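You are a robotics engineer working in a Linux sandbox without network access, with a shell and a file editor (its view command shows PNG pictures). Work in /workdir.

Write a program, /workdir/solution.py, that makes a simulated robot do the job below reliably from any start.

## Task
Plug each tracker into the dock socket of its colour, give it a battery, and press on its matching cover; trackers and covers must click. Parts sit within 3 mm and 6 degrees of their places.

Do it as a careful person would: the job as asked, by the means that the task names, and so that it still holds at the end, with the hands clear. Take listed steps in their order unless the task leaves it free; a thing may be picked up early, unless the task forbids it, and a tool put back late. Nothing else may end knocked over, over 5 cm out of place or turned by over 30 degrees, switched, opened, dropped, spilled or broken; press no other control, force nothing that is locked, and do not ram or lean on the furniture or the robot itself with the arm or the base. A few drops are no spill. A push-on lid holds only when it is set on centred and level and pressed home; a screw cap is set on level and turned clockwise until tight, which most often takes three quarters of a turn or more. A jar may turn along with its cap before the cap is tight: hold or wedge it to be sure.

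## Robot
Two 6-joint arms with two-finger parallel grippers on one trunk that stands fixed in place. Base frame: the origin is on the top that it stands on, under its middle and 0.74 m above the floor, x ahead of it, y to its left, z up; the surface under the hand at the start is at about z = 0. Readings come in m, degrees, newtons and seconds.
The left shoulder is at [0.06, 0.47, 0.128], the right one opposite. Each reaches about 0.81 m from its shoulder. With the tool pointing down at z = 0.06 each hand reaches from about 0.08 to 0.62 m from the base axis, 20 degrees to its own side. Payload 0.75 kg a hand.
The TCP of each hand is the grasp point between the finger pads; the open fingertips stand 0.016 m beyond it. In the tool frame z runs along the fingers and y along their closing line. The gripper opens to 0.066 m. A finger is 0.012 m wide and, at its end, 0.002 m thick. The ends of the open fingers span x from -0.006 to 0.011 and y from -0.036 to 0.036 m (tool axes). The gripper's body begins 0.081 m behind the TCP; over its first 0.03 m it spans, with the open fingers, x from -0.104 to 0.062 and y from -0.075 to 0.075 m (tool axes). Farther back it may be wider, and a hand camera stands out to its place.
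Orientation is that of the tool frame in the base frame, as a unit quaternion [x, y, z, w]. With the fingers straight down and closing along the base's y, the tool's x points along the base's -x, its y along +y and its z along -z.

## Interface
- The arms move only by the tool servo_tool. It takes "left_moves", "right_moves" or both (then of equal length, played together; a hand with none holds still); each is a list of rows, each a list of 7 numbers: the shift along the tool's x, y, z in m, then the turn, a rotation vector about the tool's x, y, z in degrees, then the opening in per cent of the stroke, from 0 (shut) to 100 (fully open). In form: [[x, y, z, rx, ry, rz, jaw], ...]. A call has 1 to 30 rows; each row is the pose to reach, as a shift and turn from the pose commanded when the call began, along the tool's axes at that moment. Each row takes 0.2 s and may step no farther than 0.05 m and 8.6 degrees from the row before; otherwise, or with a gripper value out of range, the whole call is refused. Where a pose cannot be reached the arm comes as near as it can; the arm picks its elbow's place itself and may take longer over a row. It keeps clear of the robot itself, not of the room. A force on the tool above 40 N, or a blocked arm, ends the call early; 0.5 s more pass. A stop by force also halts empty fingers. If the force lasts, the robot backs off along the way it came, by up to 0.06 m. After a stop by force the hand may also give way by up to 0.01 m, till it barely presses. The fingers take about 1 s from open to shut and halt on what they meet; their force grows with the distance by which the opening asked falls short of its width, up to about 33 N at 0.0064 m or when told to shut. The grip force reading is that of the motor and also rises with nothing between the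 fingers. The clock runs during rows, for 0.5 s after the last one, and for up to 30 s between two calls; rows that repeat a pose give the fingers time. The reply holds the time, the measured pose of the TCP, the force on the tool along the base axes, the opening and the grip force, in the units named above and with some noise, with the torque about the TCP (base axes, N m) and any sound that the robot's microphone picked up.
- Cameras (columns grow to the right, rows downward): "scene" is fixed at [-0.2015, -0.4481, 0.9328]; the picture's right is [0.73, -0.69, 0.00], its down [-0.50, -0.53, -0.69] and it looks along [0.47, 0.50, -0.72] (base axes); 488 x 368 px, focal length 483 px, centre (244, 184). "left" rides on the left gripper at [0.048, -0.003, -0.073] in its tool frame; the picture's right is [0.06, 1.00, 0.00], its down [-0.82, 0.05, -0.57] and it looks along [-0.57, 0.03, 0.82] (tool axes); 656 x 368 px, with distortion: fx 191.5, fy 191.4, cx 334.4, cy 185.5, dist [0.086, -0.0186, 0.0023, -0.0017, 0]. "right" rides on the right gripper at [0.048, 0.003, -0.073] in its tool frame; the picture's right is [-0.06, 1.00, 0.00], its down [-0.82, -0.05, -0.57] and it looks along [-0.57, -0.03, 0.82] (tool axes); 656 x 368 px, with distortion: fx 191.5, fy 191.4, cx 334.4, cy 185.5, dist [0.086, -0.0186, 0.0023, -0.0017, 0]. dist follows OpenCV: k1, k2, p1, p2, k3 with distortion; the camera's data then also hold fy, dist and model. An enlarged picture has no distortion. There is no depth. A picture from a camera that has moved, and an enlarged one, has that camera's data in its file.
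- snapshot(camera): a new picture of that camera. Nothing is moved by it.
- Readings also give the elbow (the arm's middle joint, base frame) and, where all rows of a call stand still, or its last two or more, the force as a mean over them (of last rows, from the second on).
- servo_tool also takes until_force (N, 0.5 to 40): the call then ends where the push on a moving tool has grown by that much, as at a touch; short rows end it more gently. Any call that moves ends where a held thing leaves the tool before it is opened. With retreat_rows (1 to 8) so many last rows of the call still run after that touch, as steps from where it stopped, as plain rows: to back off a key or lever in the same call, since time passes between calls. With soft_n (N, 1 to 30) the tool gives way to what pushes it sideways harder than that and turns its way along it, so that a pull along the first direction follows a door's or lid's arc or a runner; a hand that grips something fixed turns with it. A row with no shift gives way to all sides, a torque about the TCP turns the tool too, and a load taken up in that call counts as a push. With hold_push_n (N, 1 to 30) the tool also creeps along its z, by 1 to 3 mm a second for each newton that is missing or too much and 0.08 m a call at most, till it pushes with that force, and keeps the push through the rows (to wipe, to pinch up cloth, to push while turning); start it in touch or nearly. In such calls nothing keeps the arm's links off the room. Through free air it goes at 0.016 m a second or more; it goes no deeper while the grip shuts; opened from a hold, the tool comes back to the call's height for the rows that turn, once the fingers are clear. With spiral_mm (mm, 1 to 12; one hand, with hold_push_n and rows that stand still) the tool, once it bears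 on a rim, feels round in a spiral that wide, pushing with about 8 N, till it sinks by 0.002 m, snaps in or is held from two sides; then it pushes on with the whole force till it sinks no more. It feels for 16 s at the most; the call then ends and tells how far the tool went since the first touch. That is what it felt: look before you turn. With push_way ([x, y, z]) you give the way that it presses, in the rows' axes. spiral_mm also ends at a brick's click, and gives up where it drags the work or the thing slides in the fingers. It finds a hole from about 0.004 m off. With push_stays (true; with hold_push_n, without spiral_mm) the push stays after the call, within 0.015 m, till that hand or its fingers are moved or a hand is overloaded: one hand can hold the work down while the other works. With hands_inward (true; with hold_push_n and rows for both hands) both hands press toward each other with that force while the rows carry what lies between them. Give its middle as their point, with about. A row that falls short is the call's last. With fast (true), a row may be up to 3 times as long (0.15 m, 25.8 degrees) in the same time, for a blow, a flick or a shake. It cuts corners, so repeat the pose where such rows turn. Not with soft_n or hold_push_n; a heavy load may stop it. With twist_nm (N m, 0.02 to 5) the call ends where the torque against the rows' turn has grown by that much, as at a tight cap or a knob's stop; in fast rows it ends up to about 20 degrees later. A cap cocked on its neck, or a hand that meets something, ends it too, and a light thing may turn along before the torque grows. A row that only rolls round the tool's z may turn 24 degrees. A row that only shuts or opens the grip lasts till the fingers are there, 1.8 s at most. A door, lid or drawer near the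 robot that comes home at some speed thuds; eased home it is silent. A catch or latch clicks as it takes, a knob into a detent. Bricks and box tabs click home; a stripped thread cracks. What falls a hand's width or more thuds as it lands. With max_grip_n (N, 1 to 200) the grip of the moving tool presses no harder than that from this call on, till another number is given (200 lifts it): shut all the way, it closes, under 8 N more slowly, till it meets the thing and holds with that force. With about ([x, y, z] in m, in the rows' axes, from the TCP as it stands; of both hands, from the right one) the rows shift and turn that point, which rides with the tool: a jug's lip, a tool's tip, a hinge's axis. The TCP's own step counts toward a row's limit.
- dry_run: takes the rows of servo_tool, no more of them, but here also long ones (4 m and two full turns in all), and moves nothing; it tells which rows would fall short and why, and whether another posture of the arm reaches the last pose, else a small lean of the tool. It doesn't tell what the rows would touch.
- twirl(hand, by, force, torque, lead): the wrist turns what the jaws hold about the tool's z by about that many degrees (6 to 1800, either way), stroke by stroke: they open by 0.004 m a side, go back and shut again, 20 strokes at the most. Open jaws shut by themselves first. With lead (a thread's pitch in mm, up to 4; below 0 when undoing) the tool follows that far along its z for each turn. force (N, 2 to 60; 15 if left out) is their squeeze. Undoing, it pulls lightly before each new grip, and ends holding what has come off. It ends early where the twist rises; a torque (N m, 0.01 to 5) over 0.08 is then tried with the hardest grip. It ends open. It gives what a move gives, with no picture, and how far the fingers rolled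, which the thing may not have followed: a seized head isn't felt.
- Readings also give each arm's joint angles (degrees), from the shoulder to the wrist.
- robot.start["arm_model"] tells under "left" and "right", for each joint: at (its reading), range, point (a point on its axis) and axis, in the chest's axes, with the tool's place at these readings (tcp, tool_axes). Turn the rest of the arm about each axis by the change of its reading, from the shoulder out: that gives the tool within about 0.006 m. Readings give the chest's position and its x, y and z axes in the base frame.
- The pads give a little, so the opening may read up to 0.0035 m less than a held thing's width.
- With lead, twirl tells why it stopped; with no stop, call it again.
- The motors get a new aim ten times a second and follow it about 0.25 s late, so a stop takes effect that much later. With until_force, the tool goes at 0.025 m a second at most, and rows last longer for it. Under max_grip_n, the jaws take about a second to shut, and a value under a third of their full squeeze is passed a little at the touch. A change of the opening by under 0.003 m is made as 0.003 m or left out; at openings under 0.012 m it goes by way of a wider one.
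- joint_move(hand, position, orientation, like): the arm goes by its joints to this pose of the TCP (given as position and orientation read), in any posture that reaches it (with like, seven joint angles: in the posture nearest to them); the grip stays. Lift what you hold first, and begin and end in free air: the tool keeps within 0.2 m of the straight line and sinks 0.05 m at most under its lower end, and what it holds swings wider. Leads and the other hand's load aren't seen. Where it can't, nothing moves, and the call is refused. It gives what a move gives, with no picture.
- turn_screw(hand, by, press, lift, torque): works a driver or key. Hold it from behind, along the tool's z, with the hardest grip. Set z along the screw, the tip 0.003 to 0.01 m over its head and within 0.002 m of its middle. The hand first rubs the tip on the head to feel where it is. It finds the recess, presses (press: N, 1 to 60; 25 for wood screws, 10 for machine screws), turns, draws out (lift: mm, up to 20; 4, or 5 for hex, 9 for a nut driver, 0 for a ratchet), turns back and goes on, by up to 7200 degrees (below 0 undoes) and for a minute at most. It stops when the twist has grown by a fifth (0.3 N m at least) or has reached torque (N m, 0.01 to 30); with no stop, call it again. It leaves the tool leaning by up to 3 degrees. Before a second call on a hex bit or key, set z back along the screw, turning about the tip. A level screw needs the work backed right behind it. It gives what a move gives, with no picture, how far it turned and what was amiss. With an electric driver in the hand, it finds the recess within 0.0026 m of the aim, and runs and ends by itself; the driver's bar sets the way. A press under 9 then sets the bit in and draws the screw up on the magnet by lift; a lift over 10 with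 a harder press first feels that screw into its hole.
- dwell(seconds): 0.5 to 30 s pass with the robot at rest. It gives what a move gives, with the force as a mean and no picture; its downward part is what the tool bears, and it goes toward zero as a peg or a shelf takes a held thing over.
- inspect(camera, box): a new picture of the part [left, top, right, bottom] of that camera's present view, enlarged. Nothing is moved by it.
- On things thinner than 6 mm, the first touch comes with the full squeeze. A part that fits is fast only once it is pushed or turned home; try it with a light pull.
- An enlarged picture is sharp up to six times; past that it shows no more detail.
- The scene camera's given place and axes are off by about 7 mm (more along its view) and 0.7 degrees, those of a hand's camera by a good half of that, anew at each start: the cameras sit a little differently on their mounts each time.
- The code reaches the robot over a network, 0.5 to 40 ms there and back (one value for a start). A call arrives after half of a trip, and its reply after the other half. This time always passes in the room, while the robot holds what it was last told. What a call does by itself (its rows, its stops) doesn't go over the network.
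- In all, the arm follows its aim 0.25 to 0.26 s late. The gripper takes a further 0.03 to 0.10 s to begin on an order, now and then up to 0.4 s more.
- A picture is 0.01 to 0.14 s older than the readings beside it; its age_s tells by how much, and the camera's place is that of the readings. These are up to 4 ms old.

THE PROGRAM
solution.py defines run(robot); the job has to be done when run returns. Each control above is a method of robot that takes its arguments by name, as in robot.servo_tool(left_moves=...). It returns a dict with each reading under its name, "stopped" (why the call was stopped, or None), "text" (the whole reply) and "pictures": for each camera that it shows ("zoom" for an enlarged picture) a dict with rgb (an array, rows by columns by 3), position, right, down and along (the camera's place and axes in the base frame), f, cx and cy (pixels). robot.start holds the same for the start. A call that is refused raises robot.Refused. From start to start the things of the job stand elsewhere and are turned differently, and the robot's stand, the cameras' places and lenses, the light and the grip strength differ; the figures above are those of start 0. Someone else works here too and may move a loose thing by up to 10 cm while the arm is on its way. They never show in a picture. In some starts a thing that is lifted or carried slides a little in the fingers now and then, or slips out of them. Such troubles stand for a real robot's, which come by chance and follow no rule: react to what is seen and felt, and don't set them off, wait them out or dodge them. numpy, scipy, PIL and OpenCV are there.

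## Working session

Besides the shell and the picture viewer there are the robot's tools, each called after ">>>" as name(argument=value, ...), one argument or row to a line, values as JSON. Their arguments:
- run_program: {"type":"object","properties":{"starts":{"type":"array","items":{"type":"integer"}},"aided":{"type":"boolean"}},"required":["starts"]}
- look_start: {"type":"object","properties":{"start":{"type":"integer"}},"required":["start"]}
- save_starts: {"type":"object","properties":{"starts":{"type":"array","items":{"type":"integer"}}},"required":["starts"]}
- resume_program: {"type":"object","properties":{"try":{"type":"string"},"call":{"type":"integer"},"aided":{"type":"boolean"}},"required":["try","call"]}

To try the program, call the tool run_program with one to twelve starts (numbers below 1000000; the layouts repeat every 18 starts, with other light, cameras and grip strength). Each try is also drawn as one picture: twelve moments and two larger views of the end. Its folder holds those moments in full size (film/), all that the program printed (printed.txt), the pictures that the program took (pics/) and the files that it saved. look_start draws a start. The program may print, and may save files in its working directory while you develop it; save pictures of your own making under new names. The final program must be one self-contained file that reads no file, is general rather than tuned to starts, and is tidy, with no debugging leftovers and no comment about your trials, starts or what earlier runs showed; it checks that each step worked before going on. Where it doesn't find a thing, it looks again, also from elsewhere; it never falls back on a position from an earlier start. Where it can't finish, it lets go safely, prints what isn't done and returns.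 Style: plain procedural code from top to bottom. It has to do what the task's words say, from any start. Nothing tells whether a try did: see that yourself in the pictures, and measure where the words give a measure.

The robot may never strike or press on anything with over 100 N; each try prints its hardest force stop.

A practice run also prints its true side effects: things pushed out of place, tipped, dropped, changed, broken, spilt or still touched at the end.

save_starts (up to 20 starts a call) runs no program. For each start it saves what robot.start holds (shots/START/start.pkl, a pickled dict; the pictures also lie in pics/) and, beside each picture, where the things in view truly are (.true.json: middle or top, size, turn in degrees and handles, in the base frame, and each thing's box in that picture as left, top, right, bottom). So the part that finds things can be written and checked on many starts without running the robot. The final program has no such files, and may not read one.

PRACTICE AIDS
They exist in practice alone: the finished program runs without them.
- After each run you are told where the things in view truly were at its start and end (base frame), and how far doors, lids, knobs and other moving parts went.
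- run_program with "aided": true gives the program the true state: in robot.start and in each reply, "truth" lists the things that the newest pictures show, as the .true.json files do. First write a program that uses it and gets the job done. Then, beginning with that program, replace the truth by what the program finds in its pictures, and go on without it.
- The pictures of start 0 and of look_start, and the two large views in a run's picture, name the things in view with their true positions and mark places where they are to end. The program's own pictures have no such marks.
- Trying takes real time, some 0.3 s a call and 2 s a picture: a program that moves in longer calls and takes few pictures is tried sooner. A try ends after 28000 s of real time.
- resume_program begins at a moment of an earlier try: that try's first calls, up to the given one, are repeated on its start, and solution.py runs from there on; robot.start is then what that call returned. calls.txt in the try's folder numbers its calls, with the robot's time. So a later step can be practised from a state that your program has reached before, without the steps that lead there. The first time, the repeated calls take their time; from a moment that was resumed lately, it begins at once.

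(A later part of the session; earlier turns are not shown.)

>>> run_program(
  starts=[0],
)

```text
start 0: the program crashed; ended at 387 s after 186 calls; force stops 0; side effects: tracker orange is still touched; picture: runs/018_start0/film.png
truly, at the start (base frame, m): backup battery middle [0.123, -0.024, 0.016], turned 138.0 degrees; backup battery middle [0.249, 0.08, 0.016], turned -56.0 degrees; backup battery middle [0.483, -0.245, 0.016], turned -105.0 degrees; blue tracker middle [0.205, 0.171, 0.014], turned -24.0 degrees; blue tracker cover middle [0.332, 0.531, 0.013], turned 31.0 degrees; orange tracker middle [0.425, 0.485, 0.014], turned 156.0 degrees; orange tracker cover middle [0.556, 0.308, 0.013], turned 81.0 degrees; green tracker middle [0.186, 0.358, 0.014], turned -170.0 degrees; green tracker cover middle [0.283, 0.465, 0.013], turned 12.0 degrees; battery holder middle [0.335, -0.25, 0.01], turned -90.0 degrees; tracker holder middle [0.335, 0.285, 0.011], turned -90.0 degrees
truly, at the end (base frame, m): backup battery middle [0.123, -0.024, 0.016], turned 138.0 degrees; backup battery middle [0.249, 0.08, 0.016], turned -56.0 degrees; backup battery middle [0.483, -0.245, 0.016], turned -105.0 degrees; blue tracker middle [0.335, 0.135, 0.043], turned -90.0 degrees; blue tracker cover middle [0.332, 0.531, 0.013], turned 31.0 degrees; orange tracker middle [0.336, 0.048, 0.093], turned -90.0 degrees; green tracker middle [0.186, 0.358, 0.014], turned -170.0 degrees; green tracker cover middle [0.283, 0.465, 0.013], turned 12.0 degrees; tracker holder middle [0.335, 0.285, 0.011], turned -90.0 degrees; leaflet middle [0.599, 0.029, 0.133], turned -86.0 degrees; battery holder middle [0.335, -0.25, 0.01], turned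 -90.0 degrees
Traceback (most recent call last):
  File "solution.py", line 1570, in run
    try: (resumed if 'STATE' in globals() else main)(robot)
         ~~~~~~~~~~~~~~~~~~~~~~~~~~~~~~~~~~~~~~~~~~~^^^^^^^
  File "solution.py", line 1515, in run
    work(robot, done)
    ~~~~^^^^^^^^^^^^^
  File "solution.py", line 1524, in work
    if colour not in done["tracker"] and install(robot, "tracker", [colour]):
                                         ~~~~~~~^^^^^^^^^^^^^^^^^^^^^^^^^^^^
  File "solution.py", line 1499, in install
    number = deliver(robot, move["hand"], goals)
  File "solution.py", line 1466, in deliver
    measure_grip(robot, hand)
    ~~~~~~~~~~~~^^^^^^^^^^^^^
  File "solution.py", line 1271, in measure_grip
    found = evidence(view, middle_of(part), part["colour"], 0.001, part)
  File "solution.py", line 823, in evidence
    known = np.where(paints == paint, shows.get(paint, likeness(rgb, "plain" if paint == "grey" else paint)), known)
                                                       ~~~~~~~~^^^^^^^^^^^^^^^^^^^^^^^^^^^^^^^^^^^^^^^^^^^^
  File "solution.py", line 225, in likeness
    return {"table": table, "plain": plain, "grey": plain * soft((bright - 90) / 8), "light": plain * soft((bright - 105) / 8),
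           ~~~~~~~~~~~~~~~~~~~~~~~~~~~~~~~~~~~~~~~~~~~~~~~~~~~~~~~~~~~~~~~~~~~~~~~~~~~~~~~~~~~~~~~~~~~~~~~~~~~~~~~~~~~~~~~~~~~~
KeyError: np.str_('slot')
```

```bash
cd /workdir && ls && wc -l src/*.py && cat runs/018_start0/log.txt | head -250
```

```text
exp
pics
runs
shots
solution.py
src
start0
tools
view
  115 src/a_geom.py
   85 src/b_model.py
  176 src/c_vision.py
   69 src/d_kin.py
  168 src/e_arm.py
  103 src/f_dock.py
  164 src/g_find.py
  254 src/h_plan.py
  101 src/i_survey.py
  244 src/j_handle.py
   54 src/k_main.py
 1533 total
[4/1] mount left [-4.7 -3.  -1.4 -0.4  0.1  0.3] 1.0 [1.   1.   1.03] True
[8/3] mount right [-4.5 -2.3 -1.7 -0.   0.1  0. ] 0.96 [0.99 1.   1.04] True
[11/4] dock view left 0.06
[13/5] dock view left 0.07
[16/6] dock view left 0.07
[18/7] dock view left 0.07
[20/8] dock view left 0.08
[22/9] dock view left 0.07
[25/10] dock view right 0.07
[27/11] dock view right 0.1
[30/12] dock view right 0.13
[32/13] dock view right 0.13
[34/14] dock view right 0.13
[36/15] dock view right 0.13
[50/21] prop [0.6  0.02] -87.0 1.43 0.76 162
[50/21] prop [0.34 0.28] -91.0 1.73 1.0 189
[50/21] prop [ 0.33 -0.25] -91.0 1.5 0.97 116
[54/23]   recognise tra bl [212. 177.  14.] up(0, 1, 0) a0.98 r0.97 v1.00 m2360 ok [2360, 2359, 1394, 1502, 1508, 1295, 1278] 
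[55/24]   recognise bat ye [251.  76.  -0.] up(0, 0, 1) a0.83 r0.92 v1.00 m436 ok [436, 436, 191, 191, 48, 53, 8] 
[56/25]   recognise bat ye [ 479. -255.   -1.] up(0, 0, 1) a0.46 r0.89 v1.00 m437 ok [437, 437, 182, 188, 144, 104, 77] 
[59/27]   recognise cov or [560. 299.   1.] up(0, 0, 1) a0.69 r0.99 v1.00 m2158 ok [2158, 2158, 2082, 2013, 1984, 2014, 1275] 
[60/28]   recognise tra gr [194. 347.  14.] up(0, 1, 0) a0.96 r0.96 v1.00 m2327 ok [2326, 2327, 1363, 1263, 1285, 1371, 1465] 
[61/29]   recognise bat ye [120. -28.  -2.] up(0, 0, 1) a0.73 r0.91 v0.98 m564 ok [564, 563, 291, 259, 101, 106, -45] 
[64/31]   recognise cov bl [343. 526.  -2.] up(0, 0, 1) a0.73 r0.99 v1.00 m1773 ok [1769, 1572, 1773, 1420, 1416, 1572, 882] 
[65/32]   recognise tra or [431. 470.  14.] up(0, 1, 0) a0.98 r0.97 v1.00 m2392 ok [2388, 2392, 1532, 1566, 1248, 1443, 1628] 
[66/33]   recognise cov gr [293. 461.  -0.] up(0, 0, 1) a0.83 r0.98 v1.00 m1881 ok [1878, 1881, 1731, 1435, 1418, 1731, 864] 
[66/33] PICK tracker blue left [0.21 0.18] (0, 1, 0) w 0.049600000000000005 lean 45.0 cost 4.6 2
[69/34]   recognise tra bl [213. 177.  14.] up(0, 1, 0) a0.97 r0.99 v1.00 m2735 ok [2732, 2735, 2057, 2055, 1313, 1437, 1380, 2725] [ 0.3  0.2  0.   0.1  0.1 -0.1]
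[71/35]     settle [-2.1 -3.  -4.2] [-0.5  0.2 -0.7]
[72/35]     settle [-0.8 -0.9 -1. ] [-0. -0.  0.]
[73/35]     settle [-0.2 -0.7  1.1] [-0. -0. -0.]
[74/36]   close tra bl [213. 178.  14.] up(0, 1, 0) a0.78 r0.98 v1.00 m2452 ok [ 0.   0.4  0.3  0.3 -0.1  0.1]
[74/36]     down [-0.1 -0.3 -8.7] [-0.6  1.1  4.6]
[75/36]     down [-0.3  1.2 -8.4] [ 1.2 -4.   5.4]
[76/36]     down [ 0.1  0.3 -4.5] [ 1.7 -3.8  5.1]
[77/36]     down [-0.1  0.6  0.5] [ 0.4 -3.5  5.8]
[80/37]   grip tra bl [213. 178.  56.] up(0, 1, 0) a0.77 r0.97 v0.90 m1313 ok [ 0.5  0.1 -0.4  0.2  0.5  0.1] 0.0493
[80/37]  deliver None [0.14 0.08 0.01] 3.5
[83/38]   grip tra bl [143.  82.  59.] up(0, 0, 1) a0.67 r0.94 v0.90 m2020 ok [-0.1 -0.1  0.1 -0.  -0.3  0. ] 0.0493
[86/40]   grip tra bl [141.  82.  28.] up(0, 0, 1) a0.74 r0.95 v0.90 m2065 ok [ 0.  -0.   0.   0.1  0.   0. ] 0.0493
[86/40]     settle [-1.3 -1.1 -9.5] [-0.  0. -0.]
[87/40]     settle [ 0.  -1.2 -1. ] [-0.  0.  0.]
[88/40]     lower 2.8 13.2 [3.  0.5 5.6] 0
[89/40]     lower 3.3 9.9 [0.4 2.4 5.7] 0
[90/40]     lower 1.5 8.4 [1.4 2.1 8.1] 0
[91/40]     lower 0.2 8.3 [-0.6  5.1 13.3] 0
[93/40] PICK tracker blue left [0.14 0.08] (0, 0, 1) w 0.049600000000000005 lean 0.0 cost 0.0 1
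[93/40]   NO ROUTE left [ 56.   3. 129.  67.  46.  71.] [ 76.  13. 101.   4.  69. -41.]
[93/40] PICK tracker blue left [0.14 0.08] (0, 0, 1) w 0.049600000000000005 lean 0.0 cost 0.0 1
[95/41]   recognise tra bl [140.  80.  12.] up(0, 0, 1) a0.67 r0.94 v1.00 m2288 ok [2288, 1953, 876, 938, 686, 658, 611, 2288] [-0.5  1.4  0.4  0.2 -0.3 -0.3]
[97/42]     settle [ 0.1 -3.6 -4.6] [-0.  0. -0.]
[98/42]     settle [-1.2  0.8  0.6] [-0.8  0.1 -0.3]
[99/42]     settle [-1.3 -0.5  3.4] [-0. -0. -0.]
[100/42]     settle [-1.  -0.4  1.9] [-0. -0. -0.]
[101/42]     settle [-0.3 -0.6  0.3] [-0.8 -0.2 -0.3]
[102/43]   close tra bl [140.  80.  12.] up(0, 0, 1) a0.68 r0.93 v1.00 m2342 ok [ 0.1  0.2 -0.2  0.   0.2  0.1]
[102/43]     down [-0.1 -0.6 -9.9] [ 3.  -9.   2.8]
[103/43]     down [ -0.3   1.2 -13.8] [ 0.8 -2.5  6.8]
[104/43]     down [ 0.1  0.6 -3.5] [ 2.  -3.3  6.3]
[105/43]     down [ 0.1  0.5 -0.3] [ 1.2 -3.   6.9]
[108/44]   grip tra bl [138.  79.  59.] up(0, 0, 1) a0.76 r0.94 v0.90 m2473 ok [ 0.8  0.1  0.2 -0.2  0.9 -0.2] 0.0491
[108/44]  deliver 0 [0.34 0.13 0.04] 0.0
[110/45]   grip tra bl [339. 133.  85.] up(0, 0, 1) a0.68 r0.94 v0.90 m1739 ok [0.1 0.  0.1 0.1 0.2 0.1] 0.0491
[112/46]   grip tra bl [338. 130.  60.] up(0, 0, 1) a0.71 r0.94 v0.90 m1635 ok [ 0.  -0.  -0.1  0.1 -0.   0. ] 0.0491
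[112/46]   seat [ 0.4 -0.  -0.4 -0.1 -0.  -0. ] 1.0 227
[112/46]   miss [  0.2  -0.  -10.6] 0.0
[112/46]     settle [  0.3   0.1 -11.1] [ 0. -0.  0.]
[113/46]     settle [ 0.6  1.  -0.9] [ 0. -0.  0.]
[114/46]     settle [1.1 0.  0.9] [-0. -0.  0.]
[115/46]     settle [-0.3  0.  -0.7] [-0. -0.  0.]
[116/47]   grip tra bl [337. 130.  51.] up(0, 0, 1) a0.74 r0.95 v0.90 m1601 ok [ 1.  -0.  -0.5  0.   1.7  0. ] 0.0491
[116/47]   seat [ 0.4 -0.1 -0.4 -0.1 -0.  -0. ] 1.0 206
[116/47]   miss [ 1.  -0.2 -1. ] 1.9
[116/47]     settle [-0.1  0.  -1. ] [-0.1 -1.8  0.1]
[117/47]     settle [ 0.  -0.6  4.2] [-0. -0.  0.]
[118/47]     settle [-0.1  0.   2.6] [-0.6 -0.5 -0. ]
[119/47]     settle [ 0.5 -0.6  2.2] [-0. -0.  0.]
[120/47]     settle [-0.2  0.3 -0.4] [-0. -0. -0.]
[121/47]     settle [0.5 0.  0.6] [-0. -0.  0.]
[122/47]     settle [ 0.1  0.6 -0.8] [-0. -0.  0.]
[124/48]   grip tra bl [339. 131.  49.] up(0, 0, 1) a0.70 r0.95 v0.90 m1509 ok [-1.   0.1  0.5 -0.2 -1.6 -0.1] 0.0491
[124/48]   seat [ 0.4 -0.1 -0.7 -0.1 -0.  -0. ] 1.0 179
[124/48]   miss [-0.9 -1.   0.6] 1.3
[124/48]     settle [-0.  -0.9  0. ] [-0.3  1.3  0. ]
[125/48]     settle [-1.7  1.2 -5.8] [ 0.  0. -0.]
[126/48]     settle [ 0.9 -0.1  0.4] [0. 0. 0.]
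[127/48]     settle [-0.   0.1 -1. ] [0.5 0.6 0. ]
[128/49]   grip tra bl [337. 130.  51.] up(0, 0, 1) a0.73 r0.95 v0.90 m1601 ok [ 1.  -0.1 -0.5  0.1  1.7  0.1] 0.0491
[128/49]   seat [ 0.4 -0.3 -0.6 -0.1 -0.  -0. ] 1.0 197
[128/49]   miss [ 1.1  0.4 -1.1] 1.3
[128/49]     settle [ 0.3 -0.1 -1.2] [ 0.6 -1.1  0.1]
[129/49]     lower 1.7 16.7 [ 1.7 -2.1  4.2] 0
[130/49]     lower 1.7 15.1 [ 2.2 -3.4  6.3] 0
[131/49]     lower 2.0 13.1 [ 1.8 -2.1  6.8] 0
[132/49]     lower 3.2 9.9 [ 0.7 -2.4  6.7] 0
[133/49]     lower 2.9 7.1 [ 2.2 -1.3  7.1] 0
[134/49]     lower 3.1 4.0 [ 0.9 -2.9  5.8] 0
[135/49]     lower 0.4 3.6 [-1.4  2.3  9.9] 0
[135/49]   stands at [-0.5 -0.   1.8 -1.1  0.9 -0.1]
[136/49]     press [ 0.   0.  -0.4  0.   0.   0.1] [-1.7 -0.2 17.4] 0 None
[137/49] !! heard: snap
[137/49]     press [ 0.1 -0.1 -1.8  0.   0.   0.1] [-0.7 -1.4 23.1] 1 None
[141/50]   seated tra bl [337. 130.  34.] up(0, 0, 1) a0.99 r0.95 v1.00 m1473 ok [-0.5  0.1 -0.5 -0.   2.1 -0. ]
[141/50] PICK tracker orange left [0.43 0.47] (0, 1, 0) w 0.049600000000000005 lean 41.0 cost 4.5 2
[143/51]   recognise tra or [431. 471.  14.] up(0, 1, 0) a1.00 r0.97 v1.00 m2682 ok [2680, 2682, 1609, 1627, 1597, 1434, 1587, 2681] [0.3 0.6 0.3 0.  0.1 0.3]
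[145/52]     settle [-0.7  1.6 -7.7] [0. 0. 0.]
[146/52]     settle [-0.9  0.7 -0.5] [0. 0. 0.]
[147/52]     settle [-0.4 -0.9  0.5] [0. 0. 0.]
[148/52]     settle [-0.5 -1.   1. ] [ 0.  0. -0.]
[149/52]     settle [ 1.4 -0.6  1.7] [ 0. -0. -0.]
[150/52]     settle [ 1.5 -0.4  1. ] [ 0.7 -0.4 -0.3]
[151/52]     settle [-0.6  0.3  0.9] [ 0. -0.  0.]
[152/53]   close tra or [431. 471.  14.] up(0, 1, 0) a0.94 r0.98 v1.00 m2604 ok [ 0.  -0.2 -0.6 -0.6  0.1  0.1]
[152/53]     down [-0.6  0.  -9.8] [3.  2.5 1.2]
[153/53]     down [ -2.6  -0.3 -13.3] [1.6 2.3 5.3]
[154/53]     down [-0.1 -0.  -3.2] [4.4 0.9 5. ]
[155/53]     down [-0.4  0.1 -0.3] [1.6 1.7 4.8]
[158/54]   grip tra or [433. 471.  65.] up(0, 1, 0) a0.99 r0.98 v0.92 m2533 ok [ 0.6 -0.1 -0.3  0.1 -0.1 -0.1] 0.0493
[158/54]  deliver None [0.14 0.08 0.01] 3.8
[161/55]   grip tra or [142.  79.  58.] up(0, 0, 1) a0.87 r0.99 v0.92 m2478 ok [-0.  -0.   0.   0.1  0.   0. ] 0.0493
[164/57]   grip tra or [141.  81.  25.] up(0, 0, 1) a0.87 r0.98 v0.92 m2457 ok [-0.   0.   0.  -0.1  0.  -0. ] 0.0493
[164/57]     settle [-1.9 -0.4 -6.1] [-0.  0. -0.]
[165/57]     settle [ 1.4 -0.9 -0.5] [-0.  0. -0.]
[166/57]     lower 2.4 13.6 [ 3.  -1.   5.8] 1
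[167/57]     lower 3.5 10.1 [ 1.9 -0.6  5.3] 1
[168/57]     lower 0.7 9.4 [-1.3  5.   8.1] 1
[169/57]     lower 0.4 9.0 [ 0.1  4.3 12.5] 1
[171/57] PICK tracker orange left [0.14 0.08] (0, 0, 1) w 0.049600000000000005 lean 0.0 cost 0.0 1
[173/58]   recognise tra or [136.  80.  13.] up(0, 0, 1) a1.00 r0.96 v1.00 m2269 ok [2269, 1947, 1048, 1048, 1025, 963, 1031, 2269] [-1.3  0.4  0.7  0.5 -0.2  0.2]
[175/59]     settle [ 0.6 -2.1 -2.4] [-0.9  0.  -0. ]
[176/59]     settle [ 1.  -0.7  1. ] [0. 0. 0.]
[177/59]     settle [ 0.8  0.2 -0.7] [-0.  0.  0.]
[178/60]   close tra or [136.  80.  12.] up(0, 0, 1) a1.00 r0.96 v1.00 m2225 ok [-0.1 -0.2 -0.4 -0.3 -0.3  0.1]
[178/60]     down [  0.7   0.1 -11.1] [-0.8 -0.9  5.3]
[179/60]     down [ 0.   1.  -7.9] [-0.3 -3.1  6.4]
[180/60]     down [ 0.2 -0.1 -4.6] [ 0.5 -4.   6.6]
[181/60]     down [-0.6 -0.4 -0.4] [-0.7 -3.8  6.1]
[184/61]   grip tra or [135.  82.  61.] up(0, 0, 1) a0.97 r0.98 v0.90 m2246 ok [ 0.8  0.1  0.1  0.1 -0.   0.5] 0.0491
[184/61]  deliver 0 [0.34 0.04 0.04] 0.0
[186/62] real 566 cpu 138
```

```bash
cd /workdir && cat src/a_geom.py src/b_model.py src/c_vision.py
```

```text
"""Plugs the trackers into the dock, gives each a battery and presses on its cover."""
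import functools
import itertools

import cv2
import numpy as np
from scipy.optimize import least_squares
from scipy.spatial.transform import Rotation

MM = 0.001
UP = np.array([0.0, 0.0, 1.0])


# ---------------------------------------------------------------- poses

def pose(position=(0, 0, 0), rotation=None):
    T = np.eye(4)
    T[:3, 3] = position
    if rotation is not None:
        T[:3, :3] = rotation
    return T


def turn(vector):
    """Rotation matrix of a rotation vector in degrees."""
    return cv2.Rodrigues(np.radians(np.asarray(vector, float)))[0]


def turn_of(R):
    """Rotation vector in degrees of a rotation matrix or a pose."""
    return np.degrees(Rotation.from_matrix(R[:3, :3]).as_rotvec())


def spin(x=0.0, y=0.0, z=0.0):
    return pose(rotation=turn([x, y, z]))


def inverse(T):
    return pose(-T[:3, :3].T @ T[:3, 3], T[:3, :3].T)


def apply(T, points):
    return np.asarray(points) @ T[:3, :3].T + T[:3, 3]


def shifted(T, shift):
    return pose(T[:3, 3] + shift, T[:3, :3])


def length(v):
    return float(np.linalg.norm(v))


def apart(A, B):
    """Distance and angle between two poses."""
    return length(A[:3, 3] - B[:3, 3]), length(turn_of(A[:3, :3].T @ B[:3, :3]))


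def between(A, B, share):
    return pose(A[:3, 3] + share * (B[:3, 3] - A[:3, 3]),
                turn(share * turn_of(B[:3, :3] @ A[:3, :3].T)) @ A[:3, :3])


def swing(a, b):
    """The smallest rotation that takes direction a to direction b."""
    axis = np.cross(a, b)
    return turn(axis / max(length(axis), 1e-9) * np.degrees(np.arctan2(length(axis), np.dot(a, b))))


# ---------------------------------------------------------------- solids

def solid(bottom, top, paint):
    """Convex solid between two outlines (mm) whose corners match."""
    corners = np.vstack([bottom, top]) * MM
    n = len(bottom)
    faces = [list(range(n)), list(range(n, 2 * n))]
    faces += [[i, (i + 1) % n, n + (i + 1) % n, n + i] for i in range(n)]
    planes = []
    for face in faces:
        p = corners[face] - corners[face].mean(0)
        normal = np.cross(p, np.roll(p, -1, 0)).sum(0)
        normal /= length(normal) * np.sign(normal @ (corners[face].mean(0) - corners.mean(0)))
        planes.append([*normal, normal @ corners[face].mean(0)])
    edges = [(i + k, (i + 1) % n + k) for i in range(n) for k in (0, n)] + [(i, i + n) for i in range(n)]
    return {"corners": corners, "planes": np.array(planes), "edges": corners[np.array(edges)], "paint": paint}


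def block(half_x, half_y, z0, z1, paint, x=0.0, y=0.0):
    outline = [(x - half_x, y - half_y), (x + half_x, y - half_y), (x + half_x, y + half_y), (x - half_x, y + half_y)]
    return solid([(*p, z0) for p in outline], [(*p, z1) for p in outline], paint)


def trapezoid(narrow, wide, half_y, z):
    return [(-narrow, -half_y, z), (narrow, -half_y, z), (wide, half_y, z), (-wide, half_y, z)]


def first_hit(bodies, origin, rays):
    """For each ray: the number of the solid that it meets first (or -1), its face and the distance."""
    which = np.full(len(rays), -1)
    face = np.zeros(len(rays), int)
    depth = np.full(len(rays), np.inf)
    number = 0
    for T, solids in bodies:
        start = T[:3, :3].T @ (origin - T[:3, 3])
        local = rays @ T[:3, :3]
        for s in solids:
            slope = local @ s["planes"][:, :3].T
            slope[np.abs(slope) < 1e-12] = 1e-12
            t = (s["planes"][:, 3] - s["planes"][:, :3] @ start) / slope
            entry = np.where(slope < 0, t, -np.inf)
            near = entry.max(1)
            hit = (near > 0) & (near < np.where(slope > 0, t, np.inf).min(1)) & (near < depth)
            which[hit], face[hit], depth[hit] = number, entry.argmax(1)[hit], near[hit]
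            number += 1
    return which, face, depth


# ---------------------------------------------------------------- the things

COLOURS = ("blue", "orange", "green")
HANDS = ("left", "right")
DOCK_TOP = 0.035
SOCKET_PITCH = 0.085
ENTRY = {"tracker": 0.0124, "battery": 0.017, "cover": 0.0064}
SEAT_HEIGHT = {"tracker": -0.0004, "battery": 0.013, "cover": 0.0236}

ARMS = {}
WORLD = {"dock": None, "sockets": {}, "parts": [], "fitted": [], "props": [], "clicks": 0}


@functools.lru_cache
def part_solids(kind, colour):
    """A part in its own frame: x along it, z up when it is fitted, the origin under its body."""
    if kind == "tracker":
        return [block(24.8, 13.8, 0.2, 23.8, colour), block(22, 11, 23.8, 30, "dark"),
                solid(trapezoid(15.5, 19.1, 7.5, -10), trapezoid(15.5, 19.1, 7.5, 0.2), "dark"),
                solid(trapezoid(14.3, 17.3, 6.2, -12), trapezoid(15.5, 19.1, 7.5, -10), "dark"),
                block(15.6, 6.7, 30, 30.05, "slot"), block(18, 0.05, 5, 19, "light", y=-13.8)]
    if kind == "cover":
        dot = [(4.7 * np.cos(a), 4.7 * np.sin(a)) for a in np.arange(8) * np.pi / 4]
        return [block(24.8, 13.75, 0.2, 24.8, colour), solid([(*p, 24.8) for p in dot], [(*p, 24.85) for p in dot], "light")]
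    return [block(14.8, 5.8, 0, 32, "shell"), block(14.3, 5.2, 32, 32.05, "yellow"), block(14.5, 5.85, 24, 31.3, "yellow")]


def solids_of(part):
    return part_solids(part["kind"], part["colour"])


def prop_solids():
    """The leaflet on its stand and the two holders, each with its origin under its middle."""
    wedge = [(-96, 0), (96, 0), (38, 265)]
    return [[solid([(-210, *p) for p in wedge], [(210, *p) for p in wedge], "grey")],
            [block(42.5, 100, 0, 22, "grey")], [block(30, 90, 0, 20, "grey")]]


def corners_of(part):
    return np.vstack([s["corners"] for s in solids_of(part)])


def middle_of(part):
    corners = corners_of(part)
    return apply(part["T"], (corners.min(0) + corners.max(0)) / 2)


def resting(kind, up):
    """A part's pose on the table when this axis of it points up."""
    R = swing(np.array(up, float), UP) if up[2] >= 0 else turn([180, 0, 0])
    corners = corners_of({"kind": kind, "colour": None}) @ R.T
    low, high = corners.min(0), corners.max(0)
    return pose(np.array([-(low[0] + high[0]) / 2, -(low[1] + high[1]) / 2, -low[2]]), R)


def up_axis(T):
    """The axis of a part that points up most nearly."""
    k = int(np.abs(T[2, :3]).argmax())
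    return tuple(int(np.sign(T[2, k])) * (i == k) for i in range(3))


def seat(kind, colour):
    return WORLD["dock"] @ pose([WORLD["sockets"][colour], 0, SEAT_HEIGHT[kind]])


def dock_solids(sockets):
    """The dock with its origin on the middle of its top, x along it and y away from the robot."""
    solids = [block(134.6, 49.7, -DOCK_TOP / MM, 0, "plain")]
    for colour, x in sockets.items():
        solids += [block(33.9, 30.2, 0, 0.05, colour, x / MM), block(24.4, 13, 0, 0.15, "dark", x / MM)]
    return solids


def finger_solids(width, paint="hidden", margin=0.0):
    """Both fingers in the tool frame."""
    solids = []
    for side in (1, -1):
        def section(x0, x1, y0, y1, z):
            y0, y1 = (side * (width / MM / 2 + y) for y in (y0 - margin, y1 + margin))
            return [(x0 - margin, y0, z), (x1 + margin, y0, z), (x1 + margin, y1, z), (x0 - margin, y1, z)]
        solids.append(solid(section(-1.7, 8.3, -0.1, 1.5, 16 + margin), section(-20.5, 18.9, 5.2, 24.4, -36), paint))
        solids.append(solid(section(-20.7, 26.3, 5.2, 50, -36), section(-28.7, 29.3, 8, 50, -70), "hidden"))
    return solids


# ---------------------------------------------------------------- pictures

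HUES = {"orange": (4, 38), "yellow": (38, 70), "green": (92, 168), "blue": (185, 240)}


def soft(x):
    return 1.0 / (1.0 + np.exp(-np.clip(x, -30, 30)))


def likeness(rgb, paint):
    """How well colours (last axis) agree with a paint, from 0 to 1."""
    red, green, blue = np.moveaxis(rgb, -1, 0)
    bright = np.maximum(np.maximum(red, green), blue)
    saturation = (bright - np.minimum(np.minimum(red, green), blue)) / (bright + 6)
    hue = np.degrees(np.arctan2(np.sqrt(3) * (green - blue), 2 * red - green - blue)) % 360
    vivid = soft((saturation - 0.31) / 0.02) * soft((bright - 34) / 3)
    low, high = HUES.get(paint, HUES["green"])
    tinted = soft((hue - low) / 1.5) * soft((high - hue) / 1.5)
    if paint in HUES:
        return vivid * tinted
    table = (1 - vivid) * tinted * soft((saturation - 0.1) / 0.012) * soft((bright - 45) / 4)
    plain = 1 - vivid - table
    return {"table": table, "plain": plain, "grey": plain * soft((bright - 90) / 8), "light": plain * soft((bright - 105) / 8),
            "dark": plain * soft((105 - bright) / 8), "shell": (1 - vivid) * soft((bright - 50) / 5)}[paint]


def view_of(picture, tint=1.0):
    axes = np.column_stack([picture["right"], picture["down"], picture["along"]])
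    return {"T": pose(picture["position"], Rotation.from_matrix(axes).as_matrix()), "f": picture["f"],
            "middle": np.array([picture["cx"], picture["cy"]]) - 0.5,
            "rgb": cv2.GaussianBlur((picture["rgb"] * tint).astype(np.float32), (0, 0), 0.7), "fingers": []}


def project(view, points):
    p = (np.asarray(points) - view["T"][:3, 3]) @ view["T"][:3, :3]
    return view["middle"] + view["f"] * p[..., :2] / np.maximum(p[..., 2:], 0.005)


def rays_of(view, pixels):
    flat = (np.asarray(pixels) - view["middle"]) / view["f"]
    return np.concatenate([flat, np.ones_like(flat[..., :1])], -1) @ view["T"][:3, :3].T


def on_level(view, pixels, z):
    """Where the rays through these pixels meet the level z."""
    rays = rays_of(view, pixels)
    return view["T"][:3, 3] + rays * (z - view["T"][2, 3]) / np.minimum(rays[..., 2:], -0.02)


def inside(view, pixels, margin=0):
    rows, columns = view["rgb"].shape[:2]
    return ((pixels >= margin) & (pixels <= np.array([columns, rows]) - 1 - margin)).all(-1)


def colours_at(view, pixels):
    pixels = pixels.astype(np.float32)
    return cv2.remap(view["rgb"], pixels[..., 0], pixels[..., 1], cv2.INTER_LINEAR, borderMode=cv2.BORDER_REPLICATE)


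def pixel_size(view, T):
    return max(float((T[:3, 3] - view["T"][:3, 3]) @ view["T"][:3, 2]), 0.04) / view["f"]


def visible_edges(view, T, solids, others):
    """Points on the model's visible edges, with their normal in the picture and the paints on both sides."""
    edges = np.vstack([s["edges"] for s in solids])
    sizes = np.linalg.norm(edges[:, 1] - edges[:, 0], axis=1)
    step = max(2.0 * pixel_size(view, T), sizes.sum() / 1500)
    counts = (sizes / step).astype(int)
    edge = np.repeat(np.arange(len(edges)), counts)
    share = (np.arange(counts.sum()) - np.repeat(np.cumsum(counts) - counts, counts) + 1.0) / (counts[edge] + 1.0)
    way = (edges[:, 1] - edges[:, 0])[edge]
    local = edges[edge, 0] + way * share[:, None]
    depth = apply(inverse(view["T"]) @ T, local)[:, 2]
    pixels = project(view, apply(T, local))
    along = project(view, apply(T, local + way / sizes[edge, None] * step)) - pixels
    stride = np.linalg.norm(along, axis=1)
    keep = inside(view, pixels, 3) & (depth > 0.02) & (stride > 0.25 * step * view["f"] / np.maximum(depth, 0.02))
    local, pixels, depth, edge, share = local[keep], pixels[keep], depth[keep], edge[keep], share[keep]
    normal = along[keep][:, ::-1] * [1, -1] / stride[keep, None]
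    bodies = [(T, solids)] + list(others) + view["fingers"]
    paints = np.array([s["paint"] for _, group in bodies for s in group] + ["other"])
    sides = []
    for offset in (-0.1, 0.1, -2.0, 2.0):
        sides.append(first_hit(bodies, view["T"][:3, 3], rays_of(view, pixels + offset * normal)))
    (a, face_a, depth_a), (b, face_b, depth_b) = sides[:2]
    slack = 0.0004 + 1.2 * depth / view["f"]
    own_a = (a >= 0) & (a < len(solids)) & (np.abs(depth_a - depth) < slack)
    own_b = (b >= 0) & (b < len(solids)) & (np.abs(depth_b - depth) < slack)
    keep = (own_a | own_b) & (np.minimum(depth_a, depth_b) > depth - slack) & ((a != b) | (face_a != face_b))
    paint_a, paint_b = paints[sides[2][0]], paints[sides[3][0]]
    keep &= ~np.isin(paint_a, ("hidden", "slot")) & ~np.isin(paint_b, ("hidden", "slot"))
    keep &= (paint_a == paints[a]) & (paint_b == paints[b]) | (paint_a == paint_b)
    keep &= (paint_a != paint_b) | np.isin(paint_a, COLOURS) & (a == b) & (paint_a == paints[a])
    keep &= np.isin(paint_a, COLOURS + ("yellow",)) | np.isin(paint_b, COLOURS + ("yellow",)) \
        | own_a & (paint_a != "plain") | own_b & (paint_b != "plain")
    return {"local": local[keep], "pixels": pixels[keep], "normal": normal[keep], "edge": edge[keep],
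            "share": share[keep], "a": paint_a[keep], "b": paint_b[keep]}


def side_likeness(own, facing, paint, facing_paint):
    """How well the colours on one side of an edge fit the paint that the model has there."""
    if paint == "dark":
        return soft((115 - own.max(-1)) / 8) * np.maximum(likeness(own, paint), soft((facing.max(-1) - own.max(-1) - 10) / 4))
    if paint not in ("other", "plain"):
        return likeness(own, paint)
    if facing_paint == "dark":
        return np.maximum(soft((own.max(-1) - facing.max(-1) - 14) / 4), likeness(own, "table") * likeness(facing, "dark"))
    if facing_paint == "grey":
        return likeness(own, "table")
    if facing_paint in ("light", "shell"):
        return soft((np.abs(own - facing).max(-1) - 18) / 4)
    return 1.0 - likeness(own, facing_paint)


def find_edges(view, points, reach):
    """Seeks each edge point along its normal; gives the offsets in pixels and how sure each one is."""
    reach = int(np.ceil(reach))
    steps = np.arange(-reach - 3, reach + 4)
    line = points["pixels"][:, None] + steps[None, :, None] * points["normal"][:, None]
    profile = colours_at(view, line)
    slope = np.linalg.norm(profile[:, 2:] - profile[:, :-2], axis=-1) / 2
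    before, middle, after = slope[:, 1:-3], slope[:, 2:-2], slope[:, 3:-1]
    rgb_a, rgb_b = profile[:, 1:-5], profile[:, 5:-1]
    score = (middle >= before) * (middle > after) * inside(view, line[:, 3:-3], 2) * middle / (middle + 4.0)
    for a, b in set(zip(points["a"], points["b"])):
        rows = (points["a"] == a) & (points["b"] == b)
        score[rows] *= side_likeness(rgb_a[rows], rgb_b[rows], a, b) * side_likeness(rgb_b[rows], rgb_a[rows], b, a)
        if a == b:
            score[rows] *= soft((np.abs(profile[rows, :-6] - profile[rows, 6:]).max(-1) - 12) / 3)
    best = (score * np.exp(-0.5 * (steps[3:-3] / (1.2 * reach)) ** 2)).argmax(1)
    pick = np.arange(len(best)), best
    bend = np.minimum(before[pick] - 2 * middle[pick] + after[pick], -1e-6)
    return steps[3:-3][best] + np.clip(0.5 * (before[pick] - after[pick]) / bend, -0.5, 0.5), score[pick]


def fit(view, guess, solids, others=(), reach=0.006, slack=(0.02, 10.0), start=None, axes=np.eye(3)):
    """Moves a model until its edges lie on those of the picture.

    slack tells how far the pose may be from the guess (m and degrees, one number or one for each of the axes).
    Gives the pose, the share of the edges that agree and their number.
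    """
    T = (guess if start is None else start).copy()
    stiffness = np.concatenate([1 / np.broadcast_to(slack[0], 3), 1 / np.radians(np.broadcast_to(slack[1], 3))])
    frame = np.kron(np.eye(2), axes)
    prior = frame * stiffness ** 2 @ frame.T
    size = pixel_size(view, T)
    width = float(np.clip(reach / size, 3, 45))
    final = max(2.0, 0.0005 / size)
    widths = [max(width * 0.62 ** k, final) for k in range(2 + int(np.log(max(width / final, 1)) / 0.47))]
    agree, count = 0.0, 0
    for width in widths[:1] + widths + [final]:
        points = visible_edges(view, T, solids, others)
        count = len(points["local"])
        if count < 12:
            return T, 0.0, 0
        offset, sure = find_edges(view, points, width)
        target = points["pixels"] + offset[:, None] * points["normal"]
        trust = np.where(sure > 0.2, sure, 0) * np.where(points["a"] == points["b"], 0.3, 1.0)
        for _ in range(4):
            world = apply(T, points["local"])
            miss = ((target - project(view, world)) * points["normal"]).sum(1)
            p = apply(inverse(view["T"]), world)
            n = points["normal"]
            g = np.column_stack([n, -(n * p[:, :2]).sum(1) / p[:, 2]]) * view["f"] / p[:, 2:] @ view["T"][:3, :3].T
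            J = np.hstack([g, np.cross(world - T[:3, 3], g)])
            noise = max(0.3 * width, 0.5)
            weight = trust / (1 + (miss / noise) ** 2) ** 2 / noise ** 2 * min(1.0, 100 / count)
            back = np.concatenate([guess[:3, 3] - T[:3, 3], np.radians(turn_of(guess[:3, :3] @ T[:3, :3].T))])
            step = np.linalg.solve((J.T * weight) @ J + prior, J.T @ (weight * miss) + prior @ back)
            T = pose(T[:3, 3] + step[:3], turn(np.degrees(step[3:])) @ T[:3, :3])
        outline = points["a"] != points["b"]
        agree = float(((trust > 0) & (np.abs(miss) < 0.7 * final))[outline].mean()) if outline.any() else 0.0
    return T, agree, count
```

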